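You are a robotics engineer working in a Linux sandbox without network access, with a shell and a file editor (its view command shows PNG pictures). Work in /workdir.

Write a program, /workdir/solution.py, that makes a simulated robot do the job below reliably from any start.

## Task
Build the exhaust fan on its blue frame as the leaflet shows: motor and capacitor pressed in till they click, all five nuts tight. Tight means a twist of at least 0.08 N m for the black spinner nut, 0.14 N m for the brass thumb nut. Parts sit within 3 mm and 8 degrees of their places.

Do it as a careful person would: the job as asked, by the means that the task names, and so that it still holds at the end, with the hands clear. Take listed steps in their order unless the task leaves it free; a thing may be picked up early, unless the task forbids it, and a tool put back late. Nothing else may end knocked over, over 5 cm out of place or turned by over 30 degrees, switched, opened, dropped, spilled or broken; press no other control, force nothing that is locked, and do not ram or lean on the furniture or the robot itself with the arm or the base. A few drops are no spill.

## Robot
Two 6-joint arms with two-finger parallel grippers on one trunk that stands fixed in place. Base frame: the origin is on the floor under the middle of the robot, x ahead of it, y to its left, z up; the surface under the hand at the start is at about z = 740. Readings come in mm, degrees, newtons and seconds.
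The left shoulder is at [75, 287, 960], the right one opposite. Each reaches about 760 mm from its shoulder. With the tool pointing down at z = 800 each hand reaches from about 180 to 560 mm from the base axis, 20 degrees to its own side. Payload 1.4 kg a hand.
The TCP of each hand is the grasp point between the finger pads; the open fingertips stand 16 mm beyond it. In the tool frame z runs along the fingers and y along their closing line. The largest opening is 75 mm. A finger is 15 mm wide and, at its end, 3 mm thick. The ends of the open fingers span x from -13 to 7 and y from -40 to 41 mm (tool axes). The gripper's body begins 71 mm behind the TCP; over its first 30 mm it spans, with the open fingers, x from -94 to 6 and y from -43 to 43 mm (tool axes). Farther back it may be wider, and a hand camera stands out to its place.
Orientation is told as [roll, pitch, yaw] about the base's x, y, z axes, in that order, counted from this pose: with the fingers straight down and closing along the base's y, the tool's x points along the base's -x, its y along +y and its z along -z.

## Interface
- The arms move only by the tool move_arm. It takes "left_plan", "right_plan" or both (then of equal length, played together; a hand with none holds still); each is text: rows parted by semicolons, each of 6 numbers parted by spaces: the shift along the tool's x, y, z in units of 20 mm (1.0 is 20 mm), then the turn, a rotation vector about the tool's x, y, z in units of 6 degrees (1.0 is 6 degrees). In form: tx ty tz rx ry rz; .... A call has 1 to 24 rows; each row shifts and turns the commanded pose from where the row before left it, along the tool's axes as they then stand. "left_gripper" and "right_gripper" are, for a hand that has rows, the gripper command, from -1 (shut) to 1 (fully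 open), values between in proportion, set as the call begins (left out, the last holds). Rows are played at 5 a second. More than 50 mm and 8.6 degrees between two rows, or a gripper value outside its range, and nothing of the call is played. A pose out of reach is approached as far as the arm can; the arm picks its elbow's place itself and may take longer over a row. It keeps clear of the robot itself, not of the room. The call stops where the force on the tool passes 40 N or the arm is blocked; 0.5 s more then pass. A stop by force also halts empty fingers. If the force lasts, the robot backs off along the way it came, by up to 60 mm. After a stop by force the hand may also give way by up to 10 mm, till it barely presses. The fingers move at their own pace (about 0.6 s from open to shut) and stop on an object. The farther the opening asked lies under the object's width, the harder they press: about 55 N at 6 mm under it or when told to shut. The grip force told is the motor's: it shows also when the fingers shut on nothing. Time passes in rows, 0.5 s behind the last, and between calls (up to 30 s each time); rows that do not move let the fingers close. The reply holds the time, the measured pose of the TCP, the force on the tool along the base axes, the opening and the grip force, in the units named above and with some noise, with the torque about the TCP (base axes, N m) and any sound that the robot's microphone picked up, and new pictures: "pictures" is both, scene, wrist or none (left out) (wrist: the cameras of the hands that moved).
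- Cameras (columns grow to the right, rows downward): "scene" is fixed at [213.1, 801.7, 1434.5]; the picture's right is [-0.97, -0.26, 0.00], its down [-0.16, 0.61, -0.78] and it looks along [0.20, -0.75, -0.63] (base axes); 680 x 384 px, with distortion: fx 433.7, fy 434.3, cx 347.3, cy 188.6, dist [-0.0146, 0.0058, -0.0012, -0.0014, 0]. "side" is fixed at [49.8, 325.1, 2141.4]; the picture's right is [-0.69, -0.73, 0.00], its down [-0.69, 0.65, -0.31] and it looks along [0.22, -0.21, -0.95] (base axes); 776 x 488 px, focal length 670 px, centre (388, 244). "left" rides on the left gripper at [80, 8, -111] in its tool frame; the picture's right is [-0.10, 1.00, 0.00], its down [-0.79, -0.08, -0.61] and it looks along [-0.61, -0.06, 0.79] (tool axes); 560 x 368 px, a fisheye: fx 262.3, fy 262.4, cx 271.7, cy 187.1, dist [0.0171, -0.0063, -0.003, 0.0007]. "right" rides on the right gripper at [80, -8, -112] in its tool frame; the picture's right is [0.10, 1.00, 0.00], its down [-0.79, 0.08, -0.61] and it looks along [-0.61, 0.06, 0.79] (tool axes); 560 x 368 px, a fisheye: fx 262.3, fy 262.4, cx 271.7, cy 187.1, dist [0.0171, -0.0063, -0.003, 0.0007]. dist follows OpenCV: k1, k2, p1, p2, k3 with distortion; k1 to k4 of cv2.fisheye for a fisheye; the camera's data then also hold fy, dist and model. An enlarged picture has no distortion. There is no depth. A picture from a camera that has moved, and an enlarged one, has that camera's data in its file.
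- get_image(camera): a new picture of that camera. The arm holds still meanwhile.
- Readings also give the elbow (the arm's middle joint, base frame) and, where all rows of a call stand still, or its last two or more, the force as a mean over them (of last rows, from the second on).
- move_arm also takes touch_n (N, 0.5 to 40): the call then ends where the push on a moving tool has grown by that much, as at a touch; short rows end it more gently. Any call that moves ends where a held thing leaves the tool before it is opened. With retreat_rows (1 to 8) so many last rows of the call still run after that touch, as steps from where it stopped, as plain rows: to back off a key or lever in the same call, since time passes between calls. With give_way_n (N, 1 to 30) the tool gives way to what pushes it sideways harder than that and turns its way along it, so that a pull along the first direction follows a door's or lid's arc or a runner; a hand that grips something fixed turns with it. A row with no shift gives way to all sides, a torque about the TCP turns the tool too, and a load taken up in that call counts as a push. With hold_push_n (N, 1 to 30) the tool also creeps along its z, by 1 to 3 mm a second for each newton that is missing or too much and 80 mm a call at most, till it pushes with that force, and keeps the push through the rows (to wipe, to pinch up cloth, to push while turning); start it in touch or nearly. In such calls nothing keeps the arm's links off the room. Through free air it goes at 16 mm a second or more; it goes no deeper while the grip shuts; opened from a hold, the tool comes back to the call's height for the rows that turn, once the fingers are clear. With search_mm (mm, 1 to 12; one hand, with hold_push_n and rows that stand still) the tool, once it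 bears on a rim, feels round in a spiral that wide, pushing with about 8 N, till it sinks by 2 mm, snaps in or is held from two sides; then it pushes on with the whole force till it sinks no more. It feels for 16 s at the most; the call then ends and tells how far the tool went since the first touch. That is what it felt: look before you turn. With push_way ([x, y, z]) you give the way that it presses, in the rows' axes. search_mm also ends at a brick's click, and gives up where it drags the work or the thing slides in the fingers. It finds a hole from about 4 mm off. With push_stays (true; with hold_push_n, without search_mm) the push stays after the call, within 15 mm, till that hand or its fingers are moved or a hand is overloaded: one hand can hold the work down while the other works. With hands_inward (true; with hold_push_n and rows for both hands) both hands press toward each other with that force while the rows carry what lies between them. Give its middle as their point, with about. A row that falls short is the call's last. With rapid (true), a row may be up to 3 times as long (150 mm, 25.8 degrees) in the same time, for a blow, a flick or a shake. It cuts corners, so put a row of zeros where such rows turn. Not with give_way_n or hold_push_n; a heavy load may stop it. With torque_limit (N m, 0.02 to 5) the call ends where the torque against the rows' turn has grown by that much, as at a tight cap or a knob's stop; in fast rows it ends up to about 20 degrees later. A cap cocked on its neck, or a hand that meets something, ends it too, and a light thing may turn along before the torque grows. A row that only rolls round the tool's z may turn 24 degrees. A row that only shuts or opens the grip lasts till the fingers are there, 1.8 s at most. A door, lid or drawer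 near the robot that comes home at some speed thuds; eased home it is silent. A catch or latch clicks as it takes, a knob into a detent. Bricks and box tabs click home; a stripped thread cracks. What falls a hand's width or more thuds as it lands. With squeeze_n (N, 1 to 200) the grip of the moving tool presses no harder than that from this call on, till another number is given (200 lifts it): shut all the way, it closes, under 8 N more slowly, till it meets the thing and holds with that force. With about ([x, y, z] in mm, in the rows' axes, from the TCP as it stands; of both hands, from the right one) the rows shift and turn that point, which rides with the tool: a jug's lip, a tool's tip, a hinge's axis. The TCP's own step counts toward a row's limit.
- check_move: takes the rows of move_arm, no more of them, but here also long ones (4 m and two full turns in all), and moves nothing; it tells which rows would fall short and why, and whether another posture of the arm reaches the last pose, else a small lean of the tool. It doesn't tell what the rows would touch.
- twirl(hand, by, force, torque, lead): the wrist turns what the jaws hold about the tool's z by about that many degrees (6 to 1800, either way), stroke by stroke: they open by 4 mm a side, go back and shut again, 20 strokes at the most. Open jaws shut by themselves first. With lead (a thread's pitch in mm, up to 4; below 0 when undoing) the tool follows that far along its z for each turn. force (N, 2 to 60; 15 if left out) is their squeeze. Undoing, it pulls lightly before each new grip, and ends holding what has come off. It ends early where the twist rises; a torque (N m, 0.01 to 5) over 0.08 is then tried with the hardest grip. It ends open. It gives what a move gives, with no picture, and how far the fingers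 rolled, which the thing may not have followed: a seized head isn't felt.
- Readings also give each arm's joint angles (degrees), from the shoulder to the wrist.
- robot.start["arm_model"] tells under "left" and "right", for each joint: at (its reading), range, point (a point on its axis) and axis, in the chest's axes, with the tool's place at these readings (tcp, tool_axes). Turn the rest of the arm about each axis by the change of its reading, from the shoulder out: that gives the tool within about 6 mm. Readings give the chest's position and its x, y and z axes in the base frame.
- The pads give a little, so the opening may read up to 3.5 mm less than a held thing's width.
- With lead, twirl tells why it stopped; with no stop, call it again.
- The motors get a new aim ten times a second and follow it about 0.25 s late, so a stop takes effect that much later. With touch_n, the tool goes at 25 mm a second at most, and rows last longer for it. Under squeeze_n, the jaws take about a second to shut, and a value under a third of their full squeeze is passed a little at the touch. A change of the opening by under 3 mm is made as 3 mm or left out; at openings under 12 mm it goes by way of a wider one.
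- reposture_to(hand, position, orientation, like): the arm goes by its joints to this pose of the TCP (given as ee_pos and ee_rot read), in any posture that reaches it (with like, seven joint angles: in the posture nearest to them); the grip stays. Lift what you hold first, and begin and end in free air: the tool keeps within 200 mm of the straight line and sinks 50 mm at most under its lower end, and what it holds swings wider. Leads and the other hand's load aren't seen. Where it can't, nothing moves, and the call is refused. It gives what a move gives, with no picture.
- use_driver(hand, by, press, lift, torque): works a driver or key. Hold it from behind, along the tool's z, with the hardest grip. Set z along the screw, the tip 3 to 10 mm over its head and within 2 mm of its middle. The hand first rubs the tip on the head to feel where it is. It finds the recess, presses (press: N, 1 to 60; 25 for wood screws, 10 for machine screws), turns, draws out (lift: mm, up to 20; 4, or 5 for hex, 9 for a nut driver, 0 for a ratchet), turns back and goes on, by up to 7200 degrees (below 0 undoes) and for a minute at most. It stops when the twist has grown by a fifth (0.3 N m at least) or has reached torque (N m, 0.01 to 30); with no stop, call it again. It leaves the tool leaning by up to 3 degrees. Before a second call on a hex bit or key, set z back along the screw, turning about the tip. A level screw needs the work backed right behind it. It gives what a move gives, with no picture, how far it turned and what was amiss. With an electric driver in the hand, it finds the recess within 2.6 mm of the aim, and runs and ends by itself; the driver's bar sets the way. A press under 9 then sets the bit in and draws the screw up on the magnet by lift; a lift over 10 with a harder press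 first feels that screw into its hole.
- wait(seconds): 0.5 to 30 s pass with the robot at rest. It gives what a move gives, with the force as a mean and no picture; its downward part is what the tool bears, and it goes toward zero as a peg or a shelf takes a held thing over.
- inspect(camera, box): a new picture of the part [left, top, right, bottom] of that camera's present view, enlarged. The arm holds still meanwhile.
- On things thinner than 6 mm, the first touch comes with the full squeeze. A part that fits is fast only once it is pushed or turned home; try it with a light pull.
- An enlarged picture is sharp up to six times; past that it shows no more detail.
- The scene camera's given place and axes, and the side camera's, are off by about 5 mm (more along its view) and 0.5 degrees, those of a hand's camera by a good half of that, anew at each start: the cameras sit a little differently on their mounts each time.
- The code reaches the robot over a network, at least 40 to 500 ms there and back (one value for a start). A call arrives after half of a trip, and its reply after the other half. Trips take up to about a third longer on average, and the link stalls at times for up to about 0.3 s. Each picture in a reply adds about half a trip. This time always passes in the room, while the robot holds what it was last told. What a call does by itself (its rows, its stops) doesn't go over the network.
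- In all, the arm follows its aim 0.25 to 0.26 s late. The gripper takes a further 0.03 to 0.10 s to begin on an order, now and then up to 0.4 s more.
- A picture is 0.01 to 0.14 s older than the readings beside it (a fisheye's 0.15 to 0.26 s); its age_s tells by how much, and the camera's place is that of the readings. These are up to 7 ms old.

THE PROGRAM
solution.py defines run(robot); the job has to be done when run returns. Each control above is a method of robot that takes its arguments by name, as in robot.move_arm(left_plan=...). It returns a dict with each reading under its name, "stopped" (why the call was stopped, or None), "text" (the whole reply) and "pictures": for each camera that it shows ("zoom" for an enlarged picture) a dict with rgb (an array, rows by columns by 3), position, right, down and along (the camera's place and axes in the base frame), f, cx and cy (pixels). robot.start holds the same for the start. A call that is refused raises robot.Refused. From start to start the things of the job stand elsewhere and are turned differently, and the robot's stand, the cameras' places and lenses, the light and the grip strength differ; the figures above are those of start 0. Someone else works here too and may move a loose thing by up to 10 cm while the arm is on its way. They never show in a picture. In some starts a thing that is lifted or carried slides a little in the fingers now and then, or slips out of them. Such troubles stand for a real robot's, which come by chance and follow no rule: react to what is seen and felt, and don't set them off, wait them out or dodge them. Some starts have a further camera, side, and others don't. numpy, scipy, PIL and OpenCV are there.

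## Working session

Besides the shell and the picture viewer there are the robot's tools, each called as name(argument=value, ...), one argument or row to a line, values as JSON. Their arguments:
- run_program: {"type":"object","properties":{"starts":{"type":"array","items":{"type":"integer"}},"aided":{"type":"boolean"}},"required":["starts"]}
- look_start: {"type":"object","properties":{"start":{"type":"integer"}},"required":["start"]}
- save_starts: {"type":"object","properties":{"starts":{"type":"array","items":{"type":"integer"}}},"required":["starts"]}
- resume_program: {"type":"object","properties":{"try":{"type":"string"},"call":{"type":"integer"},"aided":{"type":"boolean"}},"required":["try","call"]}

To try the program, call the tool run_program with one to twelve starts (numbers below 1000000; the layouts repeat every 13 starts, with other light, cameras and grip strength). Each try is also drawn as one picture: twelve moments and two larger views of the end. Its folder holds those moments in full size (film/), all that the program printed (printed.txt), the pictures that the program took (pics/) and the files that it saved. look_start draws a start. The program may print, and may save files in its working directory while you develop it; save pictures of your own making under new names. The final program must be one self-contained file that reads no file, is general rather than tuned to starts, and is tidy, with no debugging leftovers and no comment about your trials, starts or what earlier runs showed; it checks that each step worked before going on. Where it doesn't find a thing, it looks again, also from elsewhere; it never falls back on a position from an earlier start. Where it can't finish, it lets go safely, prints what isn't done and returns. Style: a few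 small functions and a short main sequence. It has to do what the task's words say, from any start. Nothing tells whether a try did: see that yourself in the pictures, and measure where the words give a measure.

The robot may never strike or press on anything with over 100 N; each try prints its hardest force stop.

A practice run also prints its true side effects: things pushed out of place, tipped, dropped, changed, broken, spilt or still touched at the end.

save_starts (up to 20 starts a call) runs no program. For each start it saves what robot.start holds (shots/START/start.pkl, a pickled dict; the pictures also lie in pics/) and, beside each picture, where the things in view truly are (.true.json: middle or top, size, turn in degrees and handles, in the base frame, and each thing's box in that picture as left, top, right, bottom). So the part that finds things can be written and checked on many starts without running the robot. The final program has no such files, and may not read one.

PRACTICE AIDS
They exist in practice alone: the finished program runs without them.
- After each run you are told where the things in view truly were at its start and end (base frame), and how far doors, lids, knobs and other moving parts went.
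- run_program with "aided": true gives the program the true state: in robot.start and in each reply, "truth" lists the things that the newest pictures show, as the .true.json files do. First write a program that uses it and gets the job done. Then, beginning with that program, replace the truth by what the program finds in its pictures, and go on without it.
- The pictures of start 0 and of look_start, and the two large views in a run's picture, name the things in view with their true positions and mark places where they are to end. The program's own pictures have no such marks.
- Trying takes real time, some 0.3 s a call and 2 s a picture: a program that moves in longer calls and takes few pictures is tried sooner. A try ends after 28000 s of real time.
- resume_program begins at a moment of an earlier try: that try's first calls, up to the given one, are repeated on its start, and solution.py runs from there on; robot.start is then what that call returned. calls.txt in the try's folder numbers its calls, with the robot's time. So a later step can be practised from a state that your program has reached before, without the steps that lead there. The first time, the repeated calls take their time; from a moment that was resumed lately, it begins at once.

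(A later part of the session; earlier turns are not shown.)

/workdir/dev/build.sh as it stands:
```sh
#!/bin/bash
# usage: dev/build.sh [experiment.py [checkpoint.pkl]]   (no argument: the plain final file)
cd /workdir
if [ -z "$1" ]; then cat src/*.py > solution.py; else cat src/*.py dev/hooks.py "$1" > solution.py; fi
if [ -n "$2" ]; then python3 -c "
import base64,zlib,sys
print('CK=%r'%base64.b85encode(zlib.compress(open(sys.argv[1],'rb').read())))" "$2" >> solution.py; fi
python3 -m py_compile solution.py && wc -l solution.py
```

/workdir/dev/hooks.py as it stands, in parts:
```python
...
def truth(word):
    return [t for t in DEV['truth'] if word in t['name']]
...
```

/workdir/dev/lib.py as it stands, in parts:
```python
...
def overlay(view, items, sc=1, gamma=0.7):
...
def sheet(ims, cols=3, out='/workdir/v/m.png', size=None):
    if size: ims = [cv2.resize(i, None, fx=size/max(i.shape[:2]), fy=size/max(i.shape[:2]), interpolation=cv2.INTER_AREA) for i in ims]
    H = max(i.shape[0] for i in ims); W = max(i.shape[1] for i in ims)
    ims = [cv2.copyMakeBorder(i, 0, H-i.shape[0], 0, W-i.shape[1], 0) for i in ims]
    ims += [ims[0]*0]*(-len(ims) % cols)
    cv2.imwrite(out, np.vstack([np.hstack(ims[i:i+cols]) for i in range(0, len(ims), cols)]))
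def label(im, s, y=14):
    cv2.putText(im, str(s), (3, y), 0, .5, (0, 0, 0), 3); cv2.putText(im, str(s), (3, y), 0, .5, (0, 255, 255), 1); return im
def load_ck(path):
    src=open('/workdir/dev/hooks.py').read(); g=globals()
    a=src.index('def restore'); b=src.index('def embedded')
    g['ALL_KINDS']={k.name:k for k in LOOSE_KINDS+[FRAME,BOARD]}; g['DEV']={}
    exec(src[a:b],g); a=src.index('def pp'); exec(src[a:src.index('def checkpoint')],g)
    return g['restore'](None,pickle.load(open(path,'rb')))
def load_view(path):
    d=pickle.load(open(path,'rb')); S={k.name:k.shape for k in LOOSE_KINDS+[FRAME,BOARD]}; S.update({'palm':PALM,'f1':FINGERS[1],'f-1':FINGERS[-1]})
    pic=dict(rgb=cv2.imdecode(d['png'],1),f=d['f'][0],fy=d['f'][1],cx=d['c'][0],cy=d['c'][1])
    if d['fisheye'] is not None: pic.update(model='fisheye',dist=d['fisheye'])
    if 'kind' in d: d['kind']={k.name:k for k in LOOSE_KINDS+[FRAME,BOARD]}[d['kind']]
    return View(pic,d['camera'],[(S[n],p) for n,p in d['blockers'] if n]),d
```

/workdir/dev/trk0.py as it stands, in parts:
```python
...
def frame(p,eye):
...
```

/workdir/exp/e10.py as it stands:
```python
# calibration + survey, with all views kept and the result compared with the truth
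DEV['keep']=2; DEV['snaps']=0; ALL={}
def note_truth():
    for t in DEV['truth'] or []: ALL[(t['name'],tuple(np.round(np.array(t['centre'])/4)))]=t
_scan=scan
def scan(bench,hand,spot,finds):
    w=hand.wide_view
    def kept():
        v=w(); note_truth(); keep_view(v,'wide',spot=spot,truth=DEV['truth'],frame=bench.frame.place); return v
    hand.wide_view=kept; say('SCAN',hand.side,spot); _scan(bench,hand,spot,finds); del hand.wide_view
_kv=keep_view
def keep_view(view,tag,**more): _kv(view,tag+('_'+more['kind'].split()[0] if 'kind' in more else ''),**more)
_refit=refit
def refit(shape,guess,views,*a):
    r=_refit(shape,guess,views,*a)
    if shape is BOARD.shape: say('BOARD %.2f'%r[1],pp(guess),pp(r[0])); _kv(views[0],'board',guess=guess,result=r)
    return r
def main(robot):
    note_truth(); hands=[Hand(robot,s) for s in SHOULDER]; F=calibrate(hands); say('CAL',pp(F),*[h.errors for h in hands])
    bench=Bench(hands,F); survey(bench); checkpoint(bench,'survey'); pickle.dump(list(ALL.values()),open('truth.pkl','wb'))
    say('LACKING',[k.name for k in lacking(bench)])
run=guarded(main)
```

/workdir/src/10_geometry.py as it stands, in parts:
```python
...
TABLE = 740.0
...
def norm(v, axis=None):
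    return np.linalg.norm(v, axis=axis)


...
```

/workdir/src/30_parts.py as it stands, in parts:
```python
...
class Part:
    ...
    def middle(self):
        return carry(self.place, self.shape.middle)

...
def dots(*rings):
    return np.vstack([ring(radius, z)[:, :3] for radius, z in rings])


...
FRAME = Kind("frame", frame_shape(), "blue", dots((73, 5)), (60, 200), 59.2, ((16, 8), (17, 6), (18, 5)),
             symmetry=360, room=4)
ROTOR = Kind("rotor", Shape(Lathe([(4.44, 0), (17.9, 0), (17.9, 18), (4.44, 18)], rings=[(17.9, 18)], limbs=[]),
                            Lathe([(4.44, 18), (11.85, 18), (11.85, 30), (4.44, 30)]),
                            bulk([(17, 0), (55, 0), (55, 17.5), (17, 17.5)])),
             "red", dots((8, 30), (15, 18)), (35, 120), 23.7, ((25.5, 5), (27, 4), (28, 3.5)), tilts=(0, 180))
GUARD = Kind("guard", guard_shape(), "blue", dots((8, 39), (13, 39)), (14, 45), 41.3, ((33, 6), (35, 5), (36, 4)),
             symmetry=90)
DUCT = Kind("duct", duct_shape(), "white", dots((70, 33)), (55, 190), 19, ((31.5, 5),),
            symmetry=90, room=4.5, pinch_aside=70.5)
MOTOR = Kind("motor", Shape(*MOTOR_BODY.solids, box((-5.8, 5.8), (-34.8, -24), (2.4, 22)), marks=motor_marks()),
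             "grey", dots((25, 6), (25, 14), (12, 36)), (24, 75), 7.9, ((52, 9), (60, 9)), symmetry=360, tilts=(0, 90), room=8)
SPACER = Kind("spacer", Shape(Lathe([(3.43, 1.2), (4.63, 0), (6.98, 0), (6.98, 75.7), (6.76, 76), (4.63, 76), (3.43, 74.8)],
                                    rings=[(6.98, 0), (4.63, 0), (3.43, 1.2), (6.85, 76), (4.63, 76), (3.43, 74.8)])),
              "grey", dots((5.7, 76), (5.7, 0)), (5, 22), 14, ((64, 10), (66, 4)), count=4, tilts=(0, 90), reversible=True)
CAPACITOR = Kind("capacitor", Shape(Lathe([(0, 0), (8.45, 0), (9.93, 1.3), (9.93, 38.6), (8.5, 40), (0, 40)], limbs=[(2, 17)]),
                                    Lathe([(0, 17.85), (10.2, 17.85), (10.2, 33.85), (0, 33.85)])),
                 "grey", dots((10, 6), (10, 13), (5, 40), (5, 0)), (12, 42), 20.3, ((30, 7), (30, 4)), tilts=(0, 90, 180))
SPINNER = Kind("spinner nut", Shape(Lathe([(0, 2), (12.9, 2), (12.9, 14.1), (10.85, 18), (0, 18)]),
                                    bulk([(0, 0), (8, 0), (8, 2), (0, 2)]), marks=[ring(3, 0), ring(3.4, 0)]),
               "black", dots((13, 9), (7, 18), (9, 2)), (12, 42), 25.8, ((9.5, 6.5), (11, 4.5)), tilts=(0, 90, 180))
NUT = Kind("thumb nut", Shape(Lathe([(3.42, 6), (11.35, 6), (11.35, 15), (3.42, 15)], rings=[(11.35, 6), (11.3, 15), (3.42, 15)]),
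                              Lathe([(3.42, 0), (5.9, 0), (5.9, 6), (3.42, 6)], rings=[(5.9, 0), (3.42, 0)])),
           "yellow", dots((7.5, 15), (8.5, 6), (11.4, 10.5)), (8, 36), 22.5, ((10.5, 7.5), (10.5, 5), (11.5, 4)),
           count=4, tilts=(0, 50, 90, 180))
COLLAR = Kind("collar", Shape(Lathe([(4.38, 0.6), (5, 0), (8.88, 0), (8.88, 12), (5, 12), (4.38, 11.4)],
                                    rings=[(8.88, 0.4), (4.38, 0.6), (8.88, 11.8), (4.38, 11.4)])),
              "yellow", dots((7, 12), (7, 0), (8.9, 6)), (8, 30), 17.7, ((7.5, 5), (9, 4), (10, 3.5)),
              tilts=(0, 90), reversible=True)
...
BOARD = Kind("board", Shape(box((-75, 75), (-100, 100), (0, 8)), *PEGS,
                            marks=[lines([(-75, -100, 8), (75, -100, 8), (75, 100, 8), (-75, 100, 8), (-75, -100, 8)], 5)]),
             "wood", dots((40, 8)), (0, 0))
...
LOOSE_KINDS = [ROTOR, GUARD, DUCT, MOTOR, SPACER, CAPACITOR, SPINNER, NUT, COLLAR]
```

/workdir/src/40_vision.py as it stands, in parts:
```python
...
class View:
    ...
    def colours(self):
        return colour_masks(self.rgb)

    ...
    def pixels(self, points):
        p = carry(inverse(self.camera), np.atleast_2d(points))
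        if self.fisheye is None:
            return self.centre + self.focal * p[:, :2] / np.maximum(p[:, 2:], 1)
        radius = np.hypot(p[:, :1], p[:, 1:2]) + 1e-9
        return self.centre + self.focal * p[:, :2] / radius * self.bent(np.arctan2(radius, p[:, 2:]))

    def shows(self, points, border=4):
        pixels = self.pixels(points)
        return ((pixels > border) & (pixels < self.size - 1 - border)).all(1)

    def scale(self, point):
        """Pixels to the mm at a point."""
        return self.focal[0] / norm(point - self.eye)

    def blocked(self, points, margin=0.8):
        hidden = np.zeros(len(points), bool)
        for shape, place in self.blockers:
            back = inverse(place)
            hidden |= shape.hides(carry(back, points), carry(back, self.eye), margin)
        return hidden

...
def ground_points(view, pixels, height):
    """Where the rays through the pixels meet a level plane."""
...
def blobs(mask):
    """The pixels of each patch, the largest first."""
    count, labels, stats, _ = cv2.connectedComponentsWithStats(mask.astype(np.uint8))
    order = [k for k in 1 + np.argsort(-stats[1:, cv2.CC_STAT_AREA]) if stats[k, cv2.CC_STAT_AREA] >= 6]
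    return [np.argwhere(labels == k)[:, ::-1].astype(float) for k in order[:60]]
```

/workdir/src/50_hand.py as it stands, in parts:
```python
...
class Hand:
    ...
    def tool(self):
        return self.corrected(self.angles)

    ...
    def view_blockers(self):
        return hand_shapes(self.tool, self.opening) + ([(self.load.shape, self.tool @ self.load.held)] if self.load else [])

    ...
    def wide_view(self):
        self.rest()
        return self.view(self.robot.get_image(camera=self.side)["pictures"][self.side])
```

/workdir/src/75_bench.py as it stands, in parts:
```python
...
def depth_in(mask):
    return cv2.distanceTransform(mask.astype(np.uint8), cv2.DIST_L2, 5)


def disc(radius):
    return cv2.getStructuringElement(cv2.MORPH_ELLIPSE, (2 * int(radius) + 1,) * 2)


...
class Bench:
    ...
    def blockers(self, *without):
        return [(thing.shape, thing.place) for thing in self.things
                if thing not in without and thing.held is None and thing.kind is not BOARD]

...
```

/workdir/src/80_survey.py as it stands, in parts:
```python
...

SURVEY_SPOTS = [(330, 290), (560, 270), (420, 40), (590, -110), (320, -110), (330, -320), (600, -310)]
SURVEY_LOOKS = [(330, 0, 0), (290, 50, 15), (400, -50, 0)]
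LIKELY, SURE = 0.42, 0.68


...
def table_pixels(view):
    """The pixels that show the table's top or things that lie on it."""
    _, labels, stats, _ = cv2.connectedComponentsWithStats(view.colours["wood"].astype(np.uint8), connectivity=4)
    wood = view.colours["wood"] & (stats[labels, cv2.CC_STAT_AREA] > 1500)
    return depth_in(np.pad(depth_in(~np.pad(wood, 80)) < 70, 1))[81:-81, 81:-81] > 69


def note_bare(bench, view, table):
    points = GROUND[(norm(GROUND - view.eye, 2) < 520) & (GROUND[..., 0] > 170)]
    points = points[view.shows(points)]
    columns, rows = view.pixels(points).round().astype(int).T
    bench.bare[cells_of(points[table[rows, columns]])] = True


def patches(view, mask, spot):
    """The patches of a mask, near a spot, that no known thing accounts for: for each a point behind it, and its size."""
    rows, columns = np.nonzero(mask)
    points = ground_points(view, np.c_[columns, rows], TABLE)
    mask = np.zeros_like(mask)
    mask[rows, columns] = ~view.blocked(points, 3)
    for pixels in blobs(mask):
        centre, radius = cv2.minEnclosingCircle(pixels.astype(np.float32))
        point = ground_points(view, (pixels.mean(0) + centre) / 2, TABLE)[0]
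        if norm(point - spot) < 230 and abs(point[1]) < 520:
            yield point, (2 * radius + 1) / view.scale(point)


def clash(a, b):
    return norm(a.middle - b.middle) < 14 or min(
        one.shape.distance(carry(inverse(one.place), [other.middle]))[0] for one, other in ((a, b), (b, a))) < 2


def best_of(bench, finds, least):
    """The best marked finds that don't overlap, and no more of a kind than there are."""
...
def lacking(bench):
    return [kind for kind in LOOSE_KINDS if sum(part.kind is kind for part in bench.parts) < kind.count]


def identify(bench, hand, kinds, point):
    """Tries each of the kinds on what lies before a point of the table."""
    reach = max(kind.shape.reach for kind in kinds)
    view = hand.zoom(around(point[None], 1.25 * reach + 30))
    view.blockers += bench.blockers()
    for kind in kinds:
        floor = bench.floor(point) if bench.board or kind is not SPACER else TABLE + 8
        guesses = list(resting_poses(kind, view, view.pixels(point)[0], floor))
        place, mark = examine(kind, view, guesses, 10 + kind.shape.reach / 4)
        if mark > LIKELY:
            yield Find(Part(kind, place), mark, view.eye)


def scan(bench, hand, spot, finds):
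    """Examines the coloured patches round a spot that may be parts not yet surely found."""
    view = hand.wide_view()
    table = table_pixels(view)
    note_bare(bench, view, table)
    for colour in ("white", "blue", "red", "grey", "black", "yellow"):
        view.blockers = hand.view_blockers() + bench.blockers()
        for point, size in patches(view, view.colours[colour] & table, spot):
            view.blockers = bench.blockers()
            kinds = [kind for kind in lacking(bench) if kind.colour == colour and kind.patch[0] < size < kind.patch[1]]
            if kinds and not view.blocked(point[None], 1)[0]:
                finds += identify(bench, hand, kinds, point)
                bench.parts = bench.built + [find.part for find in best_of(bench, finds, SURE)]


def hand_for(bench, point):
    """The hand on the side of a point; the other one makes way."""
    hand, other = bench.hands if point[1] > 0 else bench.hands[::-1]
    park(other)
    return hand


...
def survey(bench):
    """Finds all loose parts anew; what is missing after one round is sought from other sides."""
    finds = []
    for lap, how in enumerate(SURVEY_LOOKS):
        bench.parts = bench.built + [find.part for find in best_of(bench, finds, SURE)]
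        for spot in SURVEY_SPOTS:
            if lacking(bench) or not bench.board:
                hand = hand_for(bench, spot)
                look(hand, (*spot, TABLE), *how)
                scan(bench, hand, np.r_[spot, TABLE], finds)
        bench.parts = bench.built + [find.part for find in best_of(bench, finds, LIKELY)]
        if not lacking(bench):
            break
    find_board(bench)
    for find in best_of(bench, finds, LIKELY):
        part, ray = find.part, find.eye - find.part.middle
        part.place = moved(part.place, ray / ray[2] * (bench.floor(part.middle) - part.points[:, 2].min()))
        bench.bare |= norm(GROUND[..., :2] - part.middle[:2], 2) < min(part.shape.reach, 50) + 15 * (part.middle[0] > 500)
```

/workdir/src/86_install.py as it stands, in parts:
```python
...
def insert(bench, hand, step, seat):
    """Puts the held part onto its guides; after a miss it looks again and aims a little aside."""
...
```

```bash
cd /workdir; cat > dev/t9.py <<'E'
"""Compares surveyed parts with the truth: t9.py runs/X ..."""
import sys,glob; sys.path.insert(0,'/workdir/dev')
from lib import *
K={'rotor':ROTOR,'guard':GUARD,'duct':DUCT,'motor':MOTOR,'spacer':SPACER,'capacitor':CAPACITOR,'spinner':SPINNER,'thumb':NUT,'collar':COLLAR,'peg':BOARD}
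for run in sys.argv[1:]:
    txt=open(run+'/dev.txt').read().split('\n'); ck=glob.glob(run+'/ck_*survey.pkl')
    if not ck: print(run,'NO SURVEY',txt[-5:]); continue
    b=load_ck(ck[0]); T=pickle.load(open(run+'/truth.pkl','rb')); off=b.frame.place[:2,3]-[t for t in T if 'frame' in t['name']][0]['centre'][:2]
    out=[]
    for t in T:
        k=[K[w] for w in K if w in t['name']]
        if not k: continue
        c=np.array(t['centre'][:2])+off; P=[p for p in b.things if p.kind is k[0]]
        if not P: out.append(k[0].name+' MISSING'); continue
        p=min(P,key=lambda p:norm(p.middle[:2]-c)); e=norm(p.middle[:2]-c); dt=abs(p.tilt-t['tilt'])
        out.append('%s %.0f'%(k[0].name[:4],e)+(' TILT%.0f/%.0f'%(p.tilt,t['tilt']) if dt>8 else '')+' !!!'*int(e>10))
    print(run[5:],'cal',[l.split()[0] for l in txt if ' CAL' in l],'end',txt[-2].split()[0],txt[-2].split('END')[1],'scans',sum('SCAN' in l for l in txt),'ex',sum('examine' in l for l in txt),'off',off.round(),'\n   ',', '.join(sorted(out)))
E
python3 dev/t9.py runs/038*; grep -E "SCAN|examine|BOARD|LACK|Trouble" runs/038_start15/dev.txt | cut -c1-100 | head -70
```

```text
038_start15 cal ['72.9'] end 543.2  pics 167 real 691 cpu 277 scans 21 ex 170 off [  4. -12.] 
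    capa 265 !!!, coll 12 !!!, duct MISSING, guar 1, moto 45 !!!, roto 4, spac 3, spac 53 !!!, spac 6, spac 7, spin 9, thum 14 !!!, thum 5, thum 8, thum 8
038_start17 cal ['58.8'] end 505.2  pics 157 real 720 cpu 341 scans 21 ex 167 off [-6.  9.] 
    capacitor MISSING, coll 6, duct MISSING, guar 8, motor MISSING, roto 3, spac 4, spac 47 !!!, spac 5, spac 7, spin 0, thum 2, thum 5, thum 6, thum 7
  81.5 #44 SCAN left [330. 290. 740.]
  82.9 #47   examine spacer mark 0.39 [306.3 352.8 755.2|t88.1 b-2 y-63.5] 
  82.9 #48   examine spinner nut mark 0.19 [387.1 381.9 753.0|t89.9 b-82 y-51.4] 
  82.9 #49   examine spinner nut mark 0.27 [302.3 190.0 753.0|t91.4 b178 y-72.3] 
  82.9 #50   examine spinner nut mark 0.27 [292.3 283.2 752.9|t88.9 b38 y76.0] 
  91.6 #51 SCAN left [560. 270. 740.]
  93.0 #54   examine duct mark 0.05 [508.3 295.2 740.1|t0.1 b-102 y82.6] 
  93.0 #55   examine guard mark 0.82 [689.6 235.6 737.0|t0.3 b-62 y77.4] 
  93.0 #56   examine motor mark 0.06 [436.4 251.7 740.0|t0.0 b166 y-75.4] 
  93.0 #56   examine capacitor mark 0.25 [443.9 248.5 751.1|t90.0 b-142 y-105.3] 
  93.0 #57   examine spacer mark 0.48 [575.5 89.1 754.5|t89.6 b-157 y-178.7] 
  93.0 #57   examine capacitor mark 0.14 [534.1 69.7 750.2|t90.1 b10 y-173.0] 
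  93.0 #58   examine spacer mark 0.14 [562.1 82.7 755.0|t89.9 b11 y-9.2] 
  93.0 #58   examine capacitor mark 0.12 [597.6 82.1 750.5|t89.9 b10 y-14.2] 
  93.0 #59   examine spacer mark 0.14 [562.1 82.7 755.0|t89.9 b11 y-22.1] 
  93.0 #59   examine capacitor mark 0.15 [601.3 82.5 750.1|t90.1 b10 y-172.6] 
  93.0 #60   examine spinner nut mark 0.17 [610.5 372.0 752.7|t90.5 b-98 y62.2] 
  93.0 #61   examine spinner nut mark 0.19 [525.4 374.2 752.9|t90.5 b-85 y78.5] 
  93.0 #62   examine spinner nut mark 0.19 [593.0 372.6 753.0|t90.5 b-86 y64.8] 
  93.0 #63   examine thumb nut mark 0.85 [478.0 135.2 739.1|t0.3 b-139 y-0.0] 
  93.0 #63   examine collar mark 0.29 [482.1 127.2 749.2|t89.6 b117 y73.1] 
 121.6 #64 SCAN left [420.  40. 740.]
 123.0 #67   examine rotor mark 0.87 [398.9 3.6 739.5|t0.2 b176 y-0.0] 
 123.0 #68   examine spacer mark 0.19 [349.5 -117.2 754.8|t90.3 b179 y-53.9] 
 123.0 #68   examine capacitor mark 0.14 [292.0 -101.6 750.4|t90.0 b-92 y147.2] 
 123.0 #69   examine spacer mark 0.15 [542.4 3.2 755.3|t90.2 b-109 y69.0] 
 123.0 #69   examine capacitor mark 0.13 [545.7 -43.5 750.0|t90.1 b-123 y35.8] 
 123.0 #70   examine spacer mark 0.20 [442.3 248.3 755.3|t90.1 b-141 y8.0] 
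 123.0 #71   examine spinner nut mark 0.42 [305.2 66.8 752.7|t87.7 b179 y165.9] 
 123.0 #72   examine spinner nut mark 0.13 [533.2 -57.9 752.7|t89.4 b59 y45.3] 
 123.0 #73   examine thumb nut mark 0.59 [372.5 -157.1 742.2|t0.2 b139 y0.0] 
 123.0 #73   examine collar mark 0.32 [375.6 -157.2 749.3|t89.8 b144 y151.6] 
 146.8 #75 SCAN right [ 590. -110.  740.]
 148.2 #78   examine motor mark 0.07 [551.5 -279.9 765.3|t89.6 b170 y-99.7] 
 148.2 #79   examine capacitor mark 0.27 [462.4 -159.7 750.3|t90.8 b54 y-80.5] 
 148.2 #80   examine motor mark 0.09 [609.7 -77.0 765.3|t89.7 b94 y-176.6] 
 148.2 #81   examine motor mark 0.10 [592.8 -33.4 765.2|t89.5 b118 y-152.7] 
 148.2 #81   examine capacitor mark 0.17 [597.6 -21.5 750.4|t90.0 b47 y29.7] 
 148.2 #82   examine motor mark 0.12 [535.3 34.7 765.6|t89.9 b-32 y58.2] 
 148.2 #82   examine capacitor mark 0.22 [530.7 28.3 750.8|t89.4 b-29 y-85.2] 
 148.2 #83   examine spacer mark 0.13 [540.0 -85.5 755.2|t89.9 b11 y-4.9] 
 148.2 #83   examine capacitor mark 0.18 [588.0 -72.1 749.6|t89.9 b-170 y163.0] 
 148.2 #84   examine spacer mark 0.22 [597.4 -74.8 755.0|t90.1 b-169 y-9.7] 
 148.2 #84   examine capacitor mark 0.17 [535.3 -82.3 750.1|t90.1 b11 y-177.4] 
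 148.2 #85   examine spacer mark 0.19 [594.9 -75.4 755.3|t90.0 b-170 y-8.8] 
 148.2 #86   examine spacer mark 0.19 [522.2 -88.8 755.2|t89.8 b10 y-7.9] 
 148.2 #87   examine spinner nut mark 0.13 [528.8 44.2 753.0|t89.9 b-49 y-64.8] 
 148.2 #88   examine spinner nut mark 0.22 [630.2 -4.2 752.9|t89.6 b177 y136.0] 
 148.2 #89   examine spinner nut mark 0.27 [544.9 -23.6 752.9|t89.8 b100 y60.8] 
 148.2 #90   examine spinner nut mark 0.38 [593.3 -11.3 753.2|t89.8 b-50 y-85.1] 
 148.2 #91   examine thumb nut mark 0.97 [658.4 -146.4 741.2|t0.3 b156 y-0.0] 
 148.2 #91   examine collar mark 0.30 [656.0 -146.0 749.5|t90.5 b-13 y156.1] 
 210.3 #92 SCAN right [ 320. -110.  740.]
 211.6 #95   examine motor mark 0.12 [365.9 -238.7 765.8|t89.7 b89 y178.6] 
 211.6 #95   examine capacitor mark 0.23 [368.3 -209.9 740.5|t0.0 b-30 y0.0] 
 211.6 #96   examine motor mark 0.32 [292.0 79.1 765.1|t90.3 b-6 y83.8] 
 211.6 #96   examine capacitor mark 0.27 [291.8 77.8 750.2|t90.3 b-6 y111.3] 
 211.6 #97   examine motor mark 0.24 [258.3 104.1 765.1|t90.3 b-6 y83.6] 
 211.6 #97   examine capacitor mark 0.15 [260.5 88.4 750.5|t90.0 b90 y27.8] 
 211.6 #98   examine motor mark 0.26 [291.1 -234.2 765.0|t91.9 b178 y-94.3] 
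 211.6 #98   examine capacitor mark 0.25 [281.2 -236.6 750.3|t90.0 b-92 y84.1] 
 211.6 #99   examine spacer mark 0.19 [290.2 -50.7 754.6|t89.9 b-91 y-107.7] 
 211.6 #99   examine capacitor mark 0.18 [294.8 -98.0 750.1|t90.0 b178 y27.5] 
 211.6 #100   examine spacer mark 0.58 [466.4 -147.3 747.1|t0.3 b113 y-0.0] 
 211.6 #101   examine spacer mark 0.19 [298.3 17.8 755.0|t90.4 b178 y62.8] 
 211.6 #101   examine capacitor mark 0.14 [259.1 15.7 739.7|t0.1 b-172 y0.0] 
 211.6 #102   examine spacer mark 0.09 [287.6 -60.9 754.8|t90.0 b-90 y-84.0] 
 211.6 #103   examine spacer mark 0.29 [287.3 -96.1 755.4|t90.0 b-91 y-101.5] 
 211.6 #104   examine spacer mark 0.08 [287.7 -79.8 755.0|t90.0 b-93 y-47.9] 
 211.6 #105   examine spacer mark 0.16 [295.7 -11.3 755.0|t90.4 b178 y57.7] 
```

```bash
cd /workdir && cat > dev/t10.py <<'E'
import sys,glob; sys.path.insert(0,'/workdir/dev')
from lib import *
COL=dict(wood=(40,70,100),black=(0,0,0),grey=(150,150,150),white=(255,255,255),blue=(255,80,0),red=(0,0,255),orange=(0,140,255),yellow=(0,255,255))
ims=[]
for f in sorted(glob.glob(sys.argv[1]+'/v*wide.pkl'))[int(sys.argv[2]):int(sys.argv[3])]:
    v,d=load_view(f); o=np.zeros_like(v.rgb)+np.uint8([120,0,120])
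    for k in COL: o[v.colours[k]]=COL[k]
    o[~table_pixels(v)]=o[~table_pixels(v)]//3+np.uint8([0,70,0])
    a=overlay(v,[(FRAME.shape,d['frame'])],gamma=.8); cv2.circle(a,tuple(v.pixels(d['spot'])[0].astype(int)),5,(0,0,255))
    ims+=[label(a,f[-14:-9]+str(d['spot'][:2])),o]
sheet(ims,4,size=400)
E
python3 dev/t10.py runs/038_start15 0 6; grep CAL runs/038*/dev.txt | cut -c1-260
```

```text
runs/038_start15/dev.txt:  72.9 #42 CAL [587.7 1.8 740.0|t0.0 b-0 y-169.3] [-1.9   0.41 -0.72 -2.11  1.62  1.21 -0.75 -0.39 -0.3   0.08  0.16  0.06] [-0.57  0.66 -0.6   1.44 -1.65 -2.46  0.75  0.39 -0.02 -0.13 -0.13 -0.05]
runs/038_start17/dev.txt:  58.8 #42 CAL [515.1 -25.3 740.0|t0.0 b0 y-89.5] [ 1.34  1.42 -1.62  4.87  0.8   0.41  0.69 -0.   -1.25 -0.59 -0.22 -0.08] [ 0.72  0.3  -0.3   0.4   1.14 -1.84 -0.69  0.   -0.64 -0.06 -0.43 -0.09]
```

View /workdir/v/m.png

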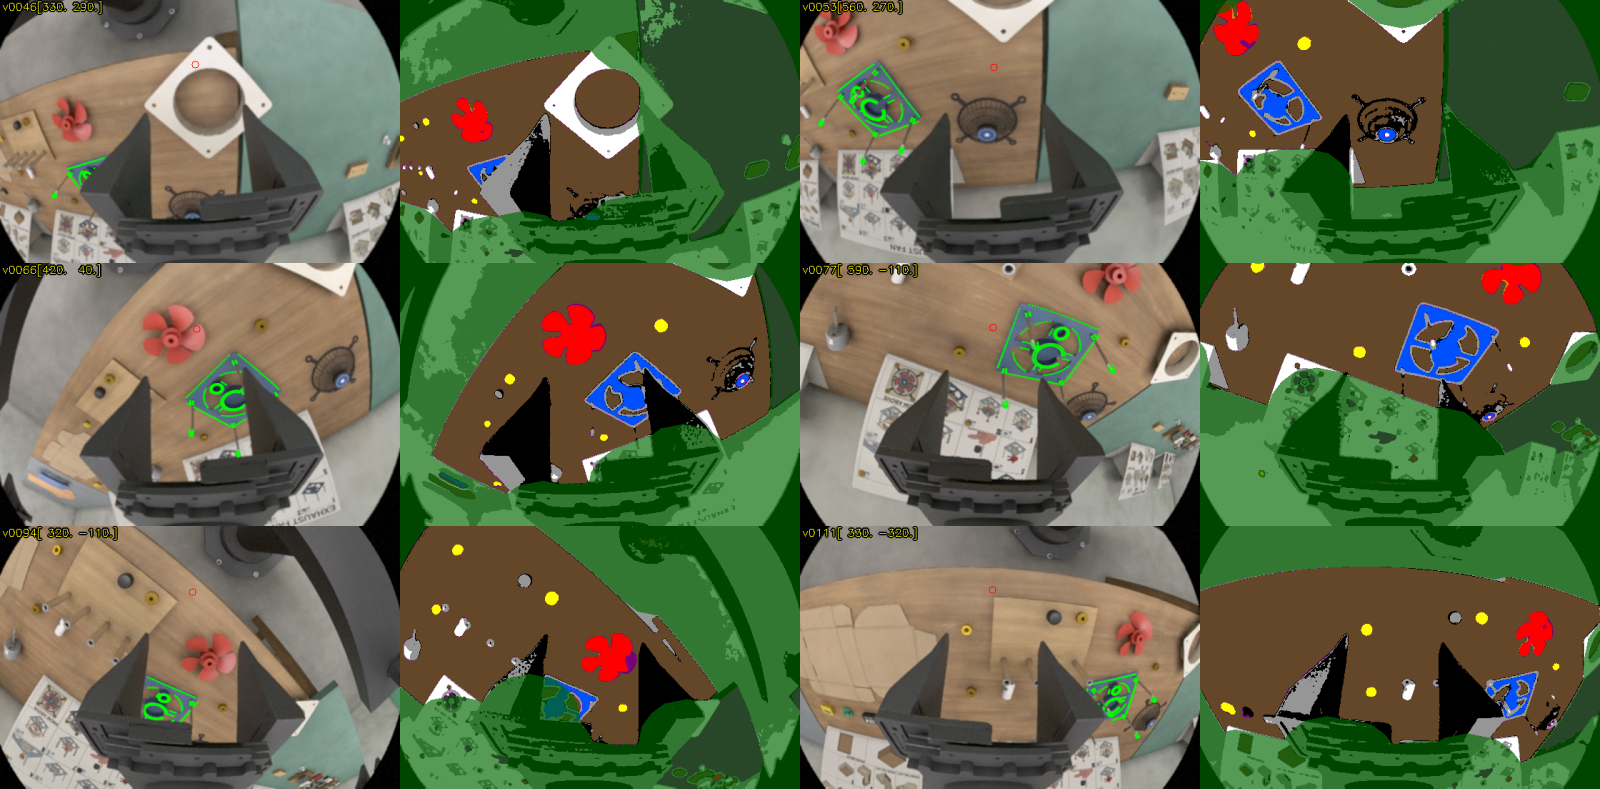

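```bash
cd /workdir && python3 - <<'E'
p='src/30_parts.py'; s=open(p).read()
for a,b in (('dots((8, 30), (15, 18)), (35, 120)','dots((8, 30), (15, 18)), (45, 140)'),('dots((8, 39), (13, 39)), (14, 45)','dots((8, 39), (13, 39)), (18, 55)'),
 ('dots((70, 33)), (55, 190)','dots((70, 33)), (130, 270)'),('(12, 36)), (24, 75)','(12, 36)), (45, 125)'),('dots((5.7, 76), (5.7, 0)), (5, 22)','dots((5.7, 76), (5.7, 0)), (7, 95)'),
 ('(5, 40), (5, 0)), (12, 42)','(5, 40), (5, 0)), (19, 75)'),('(7, 18), (9, 2)), (12, 42)','(7, 18), (9, 2)), (19, 48)'),('(11.4, 10.5)), (8, 36)','(11.4, 10.5)), (10, 60)'),('(8.9, 6)), (8, 30)','(8.9, 6)), (10, 60)')):
    assert a in s,a; s=s.replace(a,b)
open(p,'w').write(s)
p='src/80_survey.py'; s=open(p).read()
s=s.replace('SURVEY_SPOTS = [(330, 290), (560, 270), (420, 40), (590, -110), (320, -110), (330, -320), (600, -310)]',
 'SURVEY_SPOTS = [(370, 270), (590, 230), (540, 30), (310, 30), (330, -130), (290, -310), (470, -300), (650, -290), (570, -120)]')
s=s.replace('''LIKELY, SURE = 0.42, 0.68
''','''LIKELY, SURE = 0.42, 0.62
SEED_COLOURS = [("white",), ("blue",), ("red",), ("grey", "black"), ("yellow",)]
''')
old=s[s.index('def patches'):s.index('def clash')]
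new='''def patches(view, mask):
    """The near patches of a mask that no known thing accounts for: for each a point behind it, and its size."""
    rows, columns = np.nonzero(mask)
    mask = np.zeros(mask.shape, np.uint8)
    mask[rows, columns] = ~view.blocked(ground_points(view, np.c_[columns, rows], TABLE), 3)
    for pixels in blobs(cv2.morphologyEx(mask, cv2.MORPH_OPEN, disc(2))):
        centre, radius = cv2.minEnclosingCircle(pixels.astype(np.float32))
        point = ground_points(view, (pixels.mean(0) + centre) / 2, TABLE)[0]
        if norm(point - view.eye) < 470 and abs(point[1]) < 520 and view.shows(point[None], radius + 2)[0]:
            yield point, (2 * radius + 1) / view.scale(point)


'''
s=s.replace(old,new)
old=s[s.index('def scan'):s.index('def hand_for')]
new='''def scan(bench, hand, finds):
    """Examines the coloured patches in view that may be parts not yet surely found."""
    view = hand.wide_view()
    table = table_pixels(view)
    note_bare(bench, view, table)
    for colours in SEED_COLOURS:
        view.blockers = hand.view_blockers() + bench.blockers()
        for point, size in patches(view, table & np.any([view.colours[colour] for colour in colours], 0)):
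            view.blockers = bench.blockers()
            kinds = [kind for kind in lacking(bench) if kind.colour in colours and kind.patch[0] < size < kind.patch[1]]
            if kinds and not view.blocked(point[None], 1)[0]:
                finds += identify(bench, hand, kinds, point)
                bench.parts = bench.built + [find.part for find in best_of(bench, finds, SURE)]


'''
s=s.replace(old,new).replace("scan(bench, hand, np.r_[spot, TABLE], finds)","scan(bench, hand, finds)")
s=s.replace('''    return depth_in(np.pad(depth_in(~np.pad(wood, 80)) < 70, 1))[81:-81, 81:-81] > 69''','''    return depth_in(depth_in(~np.pad(wood, 80)) < 70)[80:-80, 80:-80] > 72''')
open(p,'w').write(s)
p='exp/e10.py'; s=open(p).read()
s=s.replace("def scan(bench,hand,spot,finds):","def scan(bench,hand,finds):\n    spot=hand.tool[:3,3].round()").replace("_scan(bench,hand,spot,finds)","_scan(bench,hand,finds)")
open(p,'w').write(s)
E
cat > dev/t11.py <<'E'
"""Seeds offline: t11.py run first last"""
import sys,glob; sys.path.insert(0,'/workdir/dev')
from lib import *
ims=[]
for f in sorted(glob.glob(sys.argv[1]+'/v*wide.pkl'))[int(sys.argv[2]):int(sys.argv[3])]:
    v,d=load_view(f); v.blockers.append((FRAME.shape,d['frame'])); a=overlay(v,[],gamma=.8); T=table_pixels(v)
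    for c,col in zip(SEED_COLOURS,((255,255,255),(255,120,0),(0,0,255),(0,255,0),(0,255,255))):
        for p,size in patches(v,T&np.any([v.colours[k] for k in c],0)):
            if any(k.colour in c and k.patch[0]<size<k.patch[1] for k in LOOSE_KINDS):
                u=v.pixels(p)[0].astype(int); cv2.circle(a,tuple(u),int(size*v.scale(p)/2)+2,col,1); cv2.putText(a,'%d'%size,tuple(u+[8,-8]),0,.5,col,1)
    ims.append(label(a[:300],f[-14:-9]))
sheet(ims,3,size=500)
E
python3 dev/t11.py runs/038_start15 0 9
```

```text
(no output)
```

View /workdir/v/m.png

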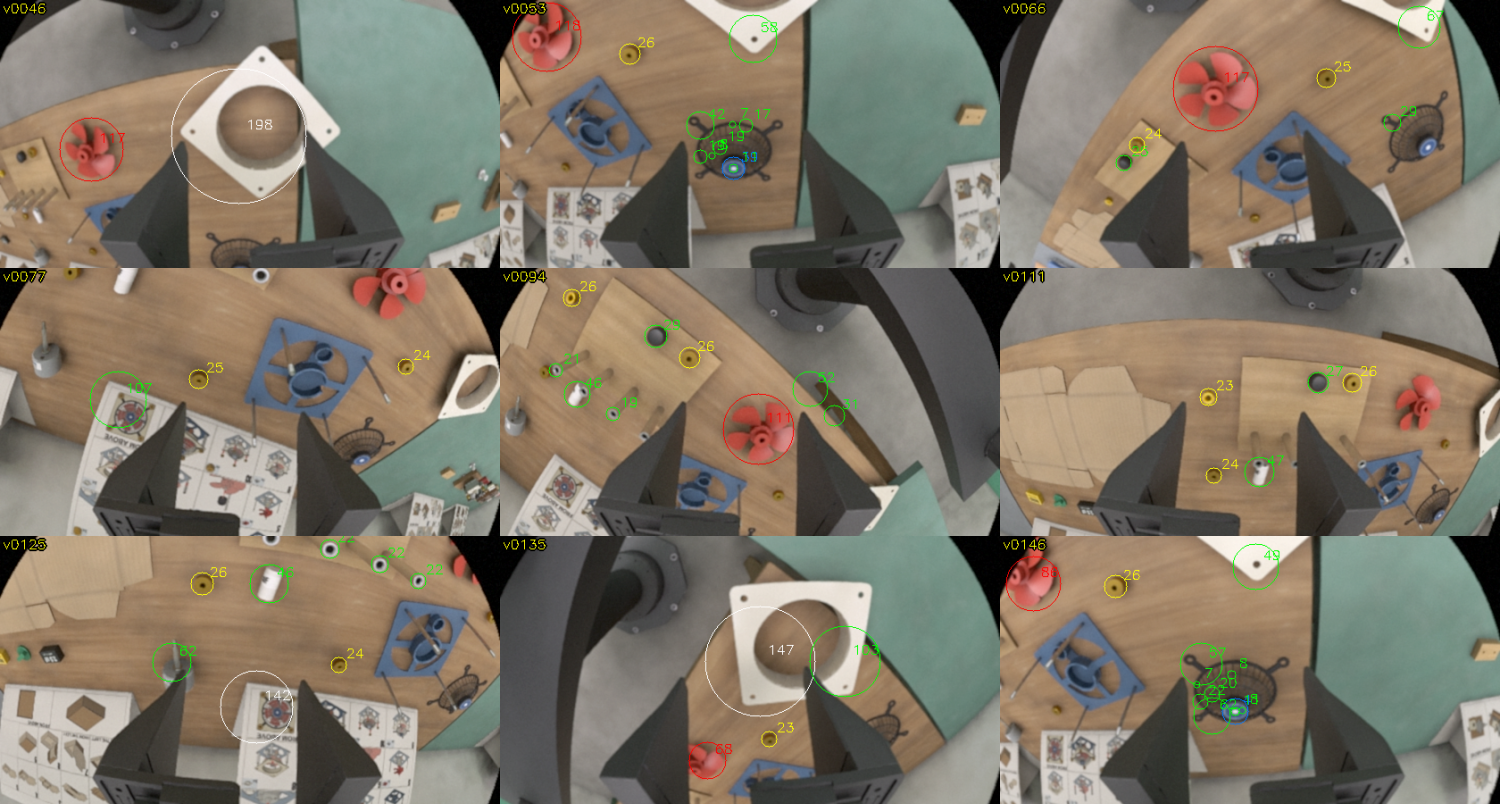

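```bash
cd /workdir && sed -i 's|10 + kind.shape.reach / 4)|9 + kind.shape.reach / 2.5)|' src/80_survey.py && dev/build.sh exp/e10.py
```

```text
2001 solution.py
```

run_program(
  starts=[15,17,20,22],
  aided=true,
)

```text
start 15: the program ran to its end; ended at 227 s after 101 calls; force stops 0; side effects: none; picture: runs/039_start15/film.png
truly, at the start (base frame, mm): blue exhaust fan frame middle [584.0, 14.0, 791.0], turned -168.0 degrees; yellow shaft collar middle [409.0, -356.0, 746.0], turned 64.0 degrees; small red rotor middle [394.0, 12.0, 755.0], turned 35.0 degrees; cream duct ring middle [386.0, 310.0, 756.0], turned -50.0 degrees; small black guard middle [682.0, 248.0, 759.0], turned -101.0 degrees; long spacer middle [468.0, -135.0, 786.0], turned 90.0 degrees; long spacer middle [468.0, -185.0, 786.0], turned 90.0 degrees; long spacer middle [468.0, -235.0, 786.0], turned 90.0 degrees; long spacer middle [468.0, -285.0, 786.0], turned 90.0 degrees; small grey motor middle [673.0, -393.0, 762.0], turned -91.0 degrees; small round capacitor middle [541.0, -269.0, 750.0], turned 81.0 degrees; black spinner nut middle [375.0, -202.0, 757.0], turned 94.0 degrees; brass thumb nut middle [473.0, 140.0, 747.0], turned -92.0 degrees; brass thumb nut middle [659.0, -131.0, 747.0], turned -158.0 degrees; brass thumb nut middle [549.0, -349.0, 747.0], turned -168.0 degrees; brass thumb nut middle [370.0, -148.0, 755.0], turned 130.0 degrees
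truly, at the end (base frame, mm): blue exhaust fan frame middle [584.0, 14.0, 791.0], turned -168.0 degrees; yellow shaft collar middle [409.0, -356.0, 746.0], turned 64.0 degrees; small red rotor middle [394.0, 12.0, 755.0], turned 35.0 degrees; cream duct ring middle [386.0, 310.0, 756.0], turned -50.0 degrees; small black guard middle [682.0, 248.0, 759.0], turned -101.0 degrees; long spacer middle [468.0, -135.0, 786.0], turned 90.0 degrees; long spacer middle [468.0, -185.0, 786.0], turned 90.0 degrees; long spacer middle [468.0, -235.0, 786.0], turned 90.0 degrees; long spacer middle [468.0, -285.0, 786.0], turned 90.0 degrees; small grey motor middle [673.0, -393.0, 762.0], turned -91.0 degrees; small round capacitor middle [541.0, -269.0, 750.0], turned 81.0 degrees; black spinner nut middle [375.0, -202.0, 757.0], turned 94.0 degrees; brass thumb nut middle [473.0, 140.0, 747.0], turned -92.0 degrees; brass thumb nut middle [659.0, -131.0, 747.0], turned -158.0 degrees; brass thumb nut middle [549.0, -349.0, 747.0], turned -168.0 degrees; brass thumb nut middle [370.0, -148.0, 755.0], turned 130.0 degrees

start 17: the program ran to its end; ended at 180 s after 101 calls; force stops 0; side effects: none; picture: runs/039_start17/film.png
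truly, at the start (base frame, mm): blue exhaust fan frame middle [521.0, -34.0, 791.0], turned -91.0 degrees; yellow shaft collar middle [265.0, -224.0, 746.0], turned -147.0 degrees; small red rotor middle [334.0, -19.0, 755.0], turned -22.0 degrees; cream duct ring middle [392.0, 157.0, 756.0], turned -94.0 degrees; small black guard middle [598.0, 176.0, 759.0], turned -1.0 degrees; long spacer middle [418.0, -185.0, 786.0], turned 90.0 degrees; long spacer middle [418.0, -235.0, 786.0], turned 90.0 degrees; long spacer middle [418.0, -285.0, 786.0], turned 90.0 degrees; long spacer middle [418.0, -335.0, 786.0], turned 90.0 degrees; small grey motor middle [520.0, -200.0, 762.0], turned -42.0 degrees; small round capacitor middle [694.0, -295.0, 750.0], turned -148.0 degrees; black spinner nut middle [638.0, -165.0, 749.0], turned 99.0 degrees; brass thumb nut middle [499.0, -354.0, 747.0], turned -90.0 degrees; brass thumb nut middle [565.0, -284.0, 747.0], turned 91.0 degrees; brass thumb nut middle [285.0, -176.0, 751.0], turned -87.0 degrees; brass thumb nut middle [456.0, -283.0, 750.0], turned 138.0 degrees
truly, at the end (base frame, mm): blue exhaust fan frame middle [521.0, -34.0, 791.0], turned -91.0 degrees; yellow shaft collar middle [265.0, -224.0, 746.0], turned -147.0 degrees; small red rotor middle [334.0, -19.0, 755.0], turned -22.0 degrees; cream duct ring middle [392.0, 157.0, 756.0], turned -94.0 degrees; small black guard middle [598.0, 176.0, 759.0], turned -1.0 degrees; long spacer middle [418.0, -185.0, 786.0], turned 90.0 degrees; long spacer middle [418.0, -235.0, 786.0], turned 90.0 degrees; long spacer middle [418.0, -285.0, 786.0], turned 90.0 degrees; long spacer middle [418.0, -335.0, 786.0], turned 90.0 degrees; small grey motor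 middle [520.0, -200.0, 762.0], turned -42.0 degrees; small round capacitor middle [694.0, -295.0, 750.0], turned -148.0 degrees; black spinner nut middle [638.0, -165.0, 749.0], turned 99.0 degrees; brass thumb nut middle [499.0, -354.0, 747.0], turned -90.0 degrees; brass thumb nut middle [565.0, -284.0, 747.0], turned 91.0 degrees; brass thumb nut middle [285.0, -176.0, 751.0], turned -87.0 degrees; brass thumb nut middle [456.0, -283.0, 750.0], turned 138.0 degrees

start 20: the program ran to its end; ended at 259 s after 155 calls; force stops 0; side effects: none; picture: runs/039_start20/film.png
truly, at the start (base frame, mm): blue exhaust fan frame middle [546.0, 68.0, 791.0], turned -175.0 degrees; yellow shaft collar middle [278.0, -67.0, 746.0], turned -161.0 degrees; small red rotor middle [286.0, 26.0, 755.0], turned -78.0 degrees; cream duct ring middle [299.0, 235.0, 756.0], turned -102.0 degrees; small black guard middle [537.0, 312.0, 759.0], turned 152.0 degrees; long spacer middle [368.0, -135.0, 786.0], turned 90.0 degrees; long spacer middle [368.0, -185.0, 786.0], turned 90.0 degrees; long spacer middle [368.0, -235.0, 786.0], turned 90.0 degrees; long spacer middle [368.0, -285.0, 786.0], turned 90.0 degrees; small grey motor middle [575.0, -89.0, 762.0], turned -95.0 degrees; small round capacitor middle [608.0, -304.0, 750.0], turned -32.0 degrees; black spinner nut middle [463.0, -206.0, 749.0], turned 110.0 degrees; brass thumb nut middle [392.0, -13.0, 747.0], turned -123.0 degrees; brass thumb nut middle [551.0, -276.0, 747.0], turned 97.0 degrees; brass thumb nut middle [445.0, -72.0, 747.0], turned 54.0 degrees; brass thumb nut middle [232.0, -217.0, 747.0], turned -11.0 degrees
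truly, at the end (base frame, mm): blue exhaust fan frame middle [546.0, 68.0, 791.0], turned -175.0 degrees; yellow shaft collar middle [278.0, -67.0, 746.0], turned -161.0 degrees; small red rotor middle [286.0, 26.0, 755.0], turned -78.0 degrees; cream duct ring middle [299.0, 235.0, 756.0], turned -102.0 degrees; small black guard middle [537.0, 312.0, 759.0], turned 152.0 degrees; long spacer middle [368.0, -135.0, 786.0], turned 90.0 degrees; long spacer middle [368.0, -185.0, 786.0], turned 90.0 degrees; long spacer middle [368.0, -235.0, 786.0], turned 90.0 degrees; long spacer middle [368.0, -285.0, 786.0], turned 90.0 degrees; small grey motor middle [575.0, -89.0, 762.0], turned -95.0 degrees; small round capacitor middle [608.0, -304.0, 750.0], turned -32.0 degrees; black spinner nut middle [463.0, -206.0, 749.0], turned 110.0 degrees; brass thumb nut middle [392.0, -13.0, 747.0], turned -123.0 degrees; brass thumb nut middle [551.0, -276.0, 747.0], turned 97.0 degrees; brass thumb nut middle [445.0, -72.0, 747.0], turned 54.0 degrees; brass thumb nut middle [232.0, -217.0, 747.0], turned -11.0 degrees

start 22: the program ran to its end; ended at 253 s after 154 calls; force stops 0; side effects: none; picture: runs/039_start22/film.png
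truly, at the start (base frame, mm): blue exhaust fan frame middle [503.0, 143.0, 791.0], turned -81.0 degrees; yellow shaft collar middle [462.0, -62.0, 746.0], turned -167.0 degrees; small red rotor middle [314.0, 130.0, 755.0], turned 102.0 degrees; cream duct ring middle [326.0, 343.0, 756.0], turned 81.0 degrees; small black guard middle [550.0, 386.0, 759.0], turned -120.0 degrees; long spacer middle [368.0, -35.0, 786.0], turned 90.0 degrees; long spacer middle [368.0, -85.0, 786.0], turned 90.0 degrees; long spacer middle [368.0, -135.0, 786.0], turned 90.0 degrees; long spacer middle [368.0, -185.0, 786.0], turned 90.0 degrees; small grey motor middle [577.0, -34.0, 762.0], turned -151.0 degrees; small round capacitor middle [532.0, -75.0, 750.0], turned -21.0 degrees; black spinner nut middle [410.0, -246.0, 749.0], turned -137.0 degrees; brass thumb nut middle [295.0, -138.0, 755.0], turned 8.0 degrees; brass thumb nut middle [499.0, -13.0, 747.0], turned -108.0 degrees; brass thumb nut middle [457.0, -123.0, 747.0], turned -177.0 degrees; brass thumb nut middle [235.0, -170.0, 747.0], turned -178.0 degrees
truly, at the end (base frame, mm): blue exhaust fan frame middle [503.0, 143.0, 791.0], turned -81.0 degrees; yellow shaft collar middle [462.0, -62.0, 746.0], turned -167.0 degrees; small red rotor middle [314.0, 130.0, 755.0], turned 102.0 degrees; cream duct ring middle [326.0, 343.0, 756.0], turned 81.0 degrees; small black guard middle [550.0, 386.0, 759.0], turned -120.0 degrees; long spacer middle [368.0, -35.0, 786.0], turned 90.0 degrees; long spacer middle [368.0, -85.0, 786.0], turned 90.0 degrees; long spacer middle [368.0, -135.0, 786.0], turned 90.0 degrees; long spacer middle [368.0, -185.0, 786.0], turned 90.0 degrees; small grey motor middle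 [577.0, -34.0, 762.0], turned -151.0 degrees; small round capacitor middle [532.0, -75.0, 750.0], turned -21.0 degrees; black spinner nut middle [410.0, -246.0, 749.0], turned -137.0 degrees; brass thumb nut middle [295.0, -138.0, 755.0], turned 8.0 degrees; brass thumb nut middle [499.0, -13.0, 747.0], turned -108.0 degrees; brass thumb nut middle [457.0, -123.0, 747.0], turned -177.0 degrees; brass thumb nut middle [235.0, -170.0, 747.0], turned -178.0 degrees
```

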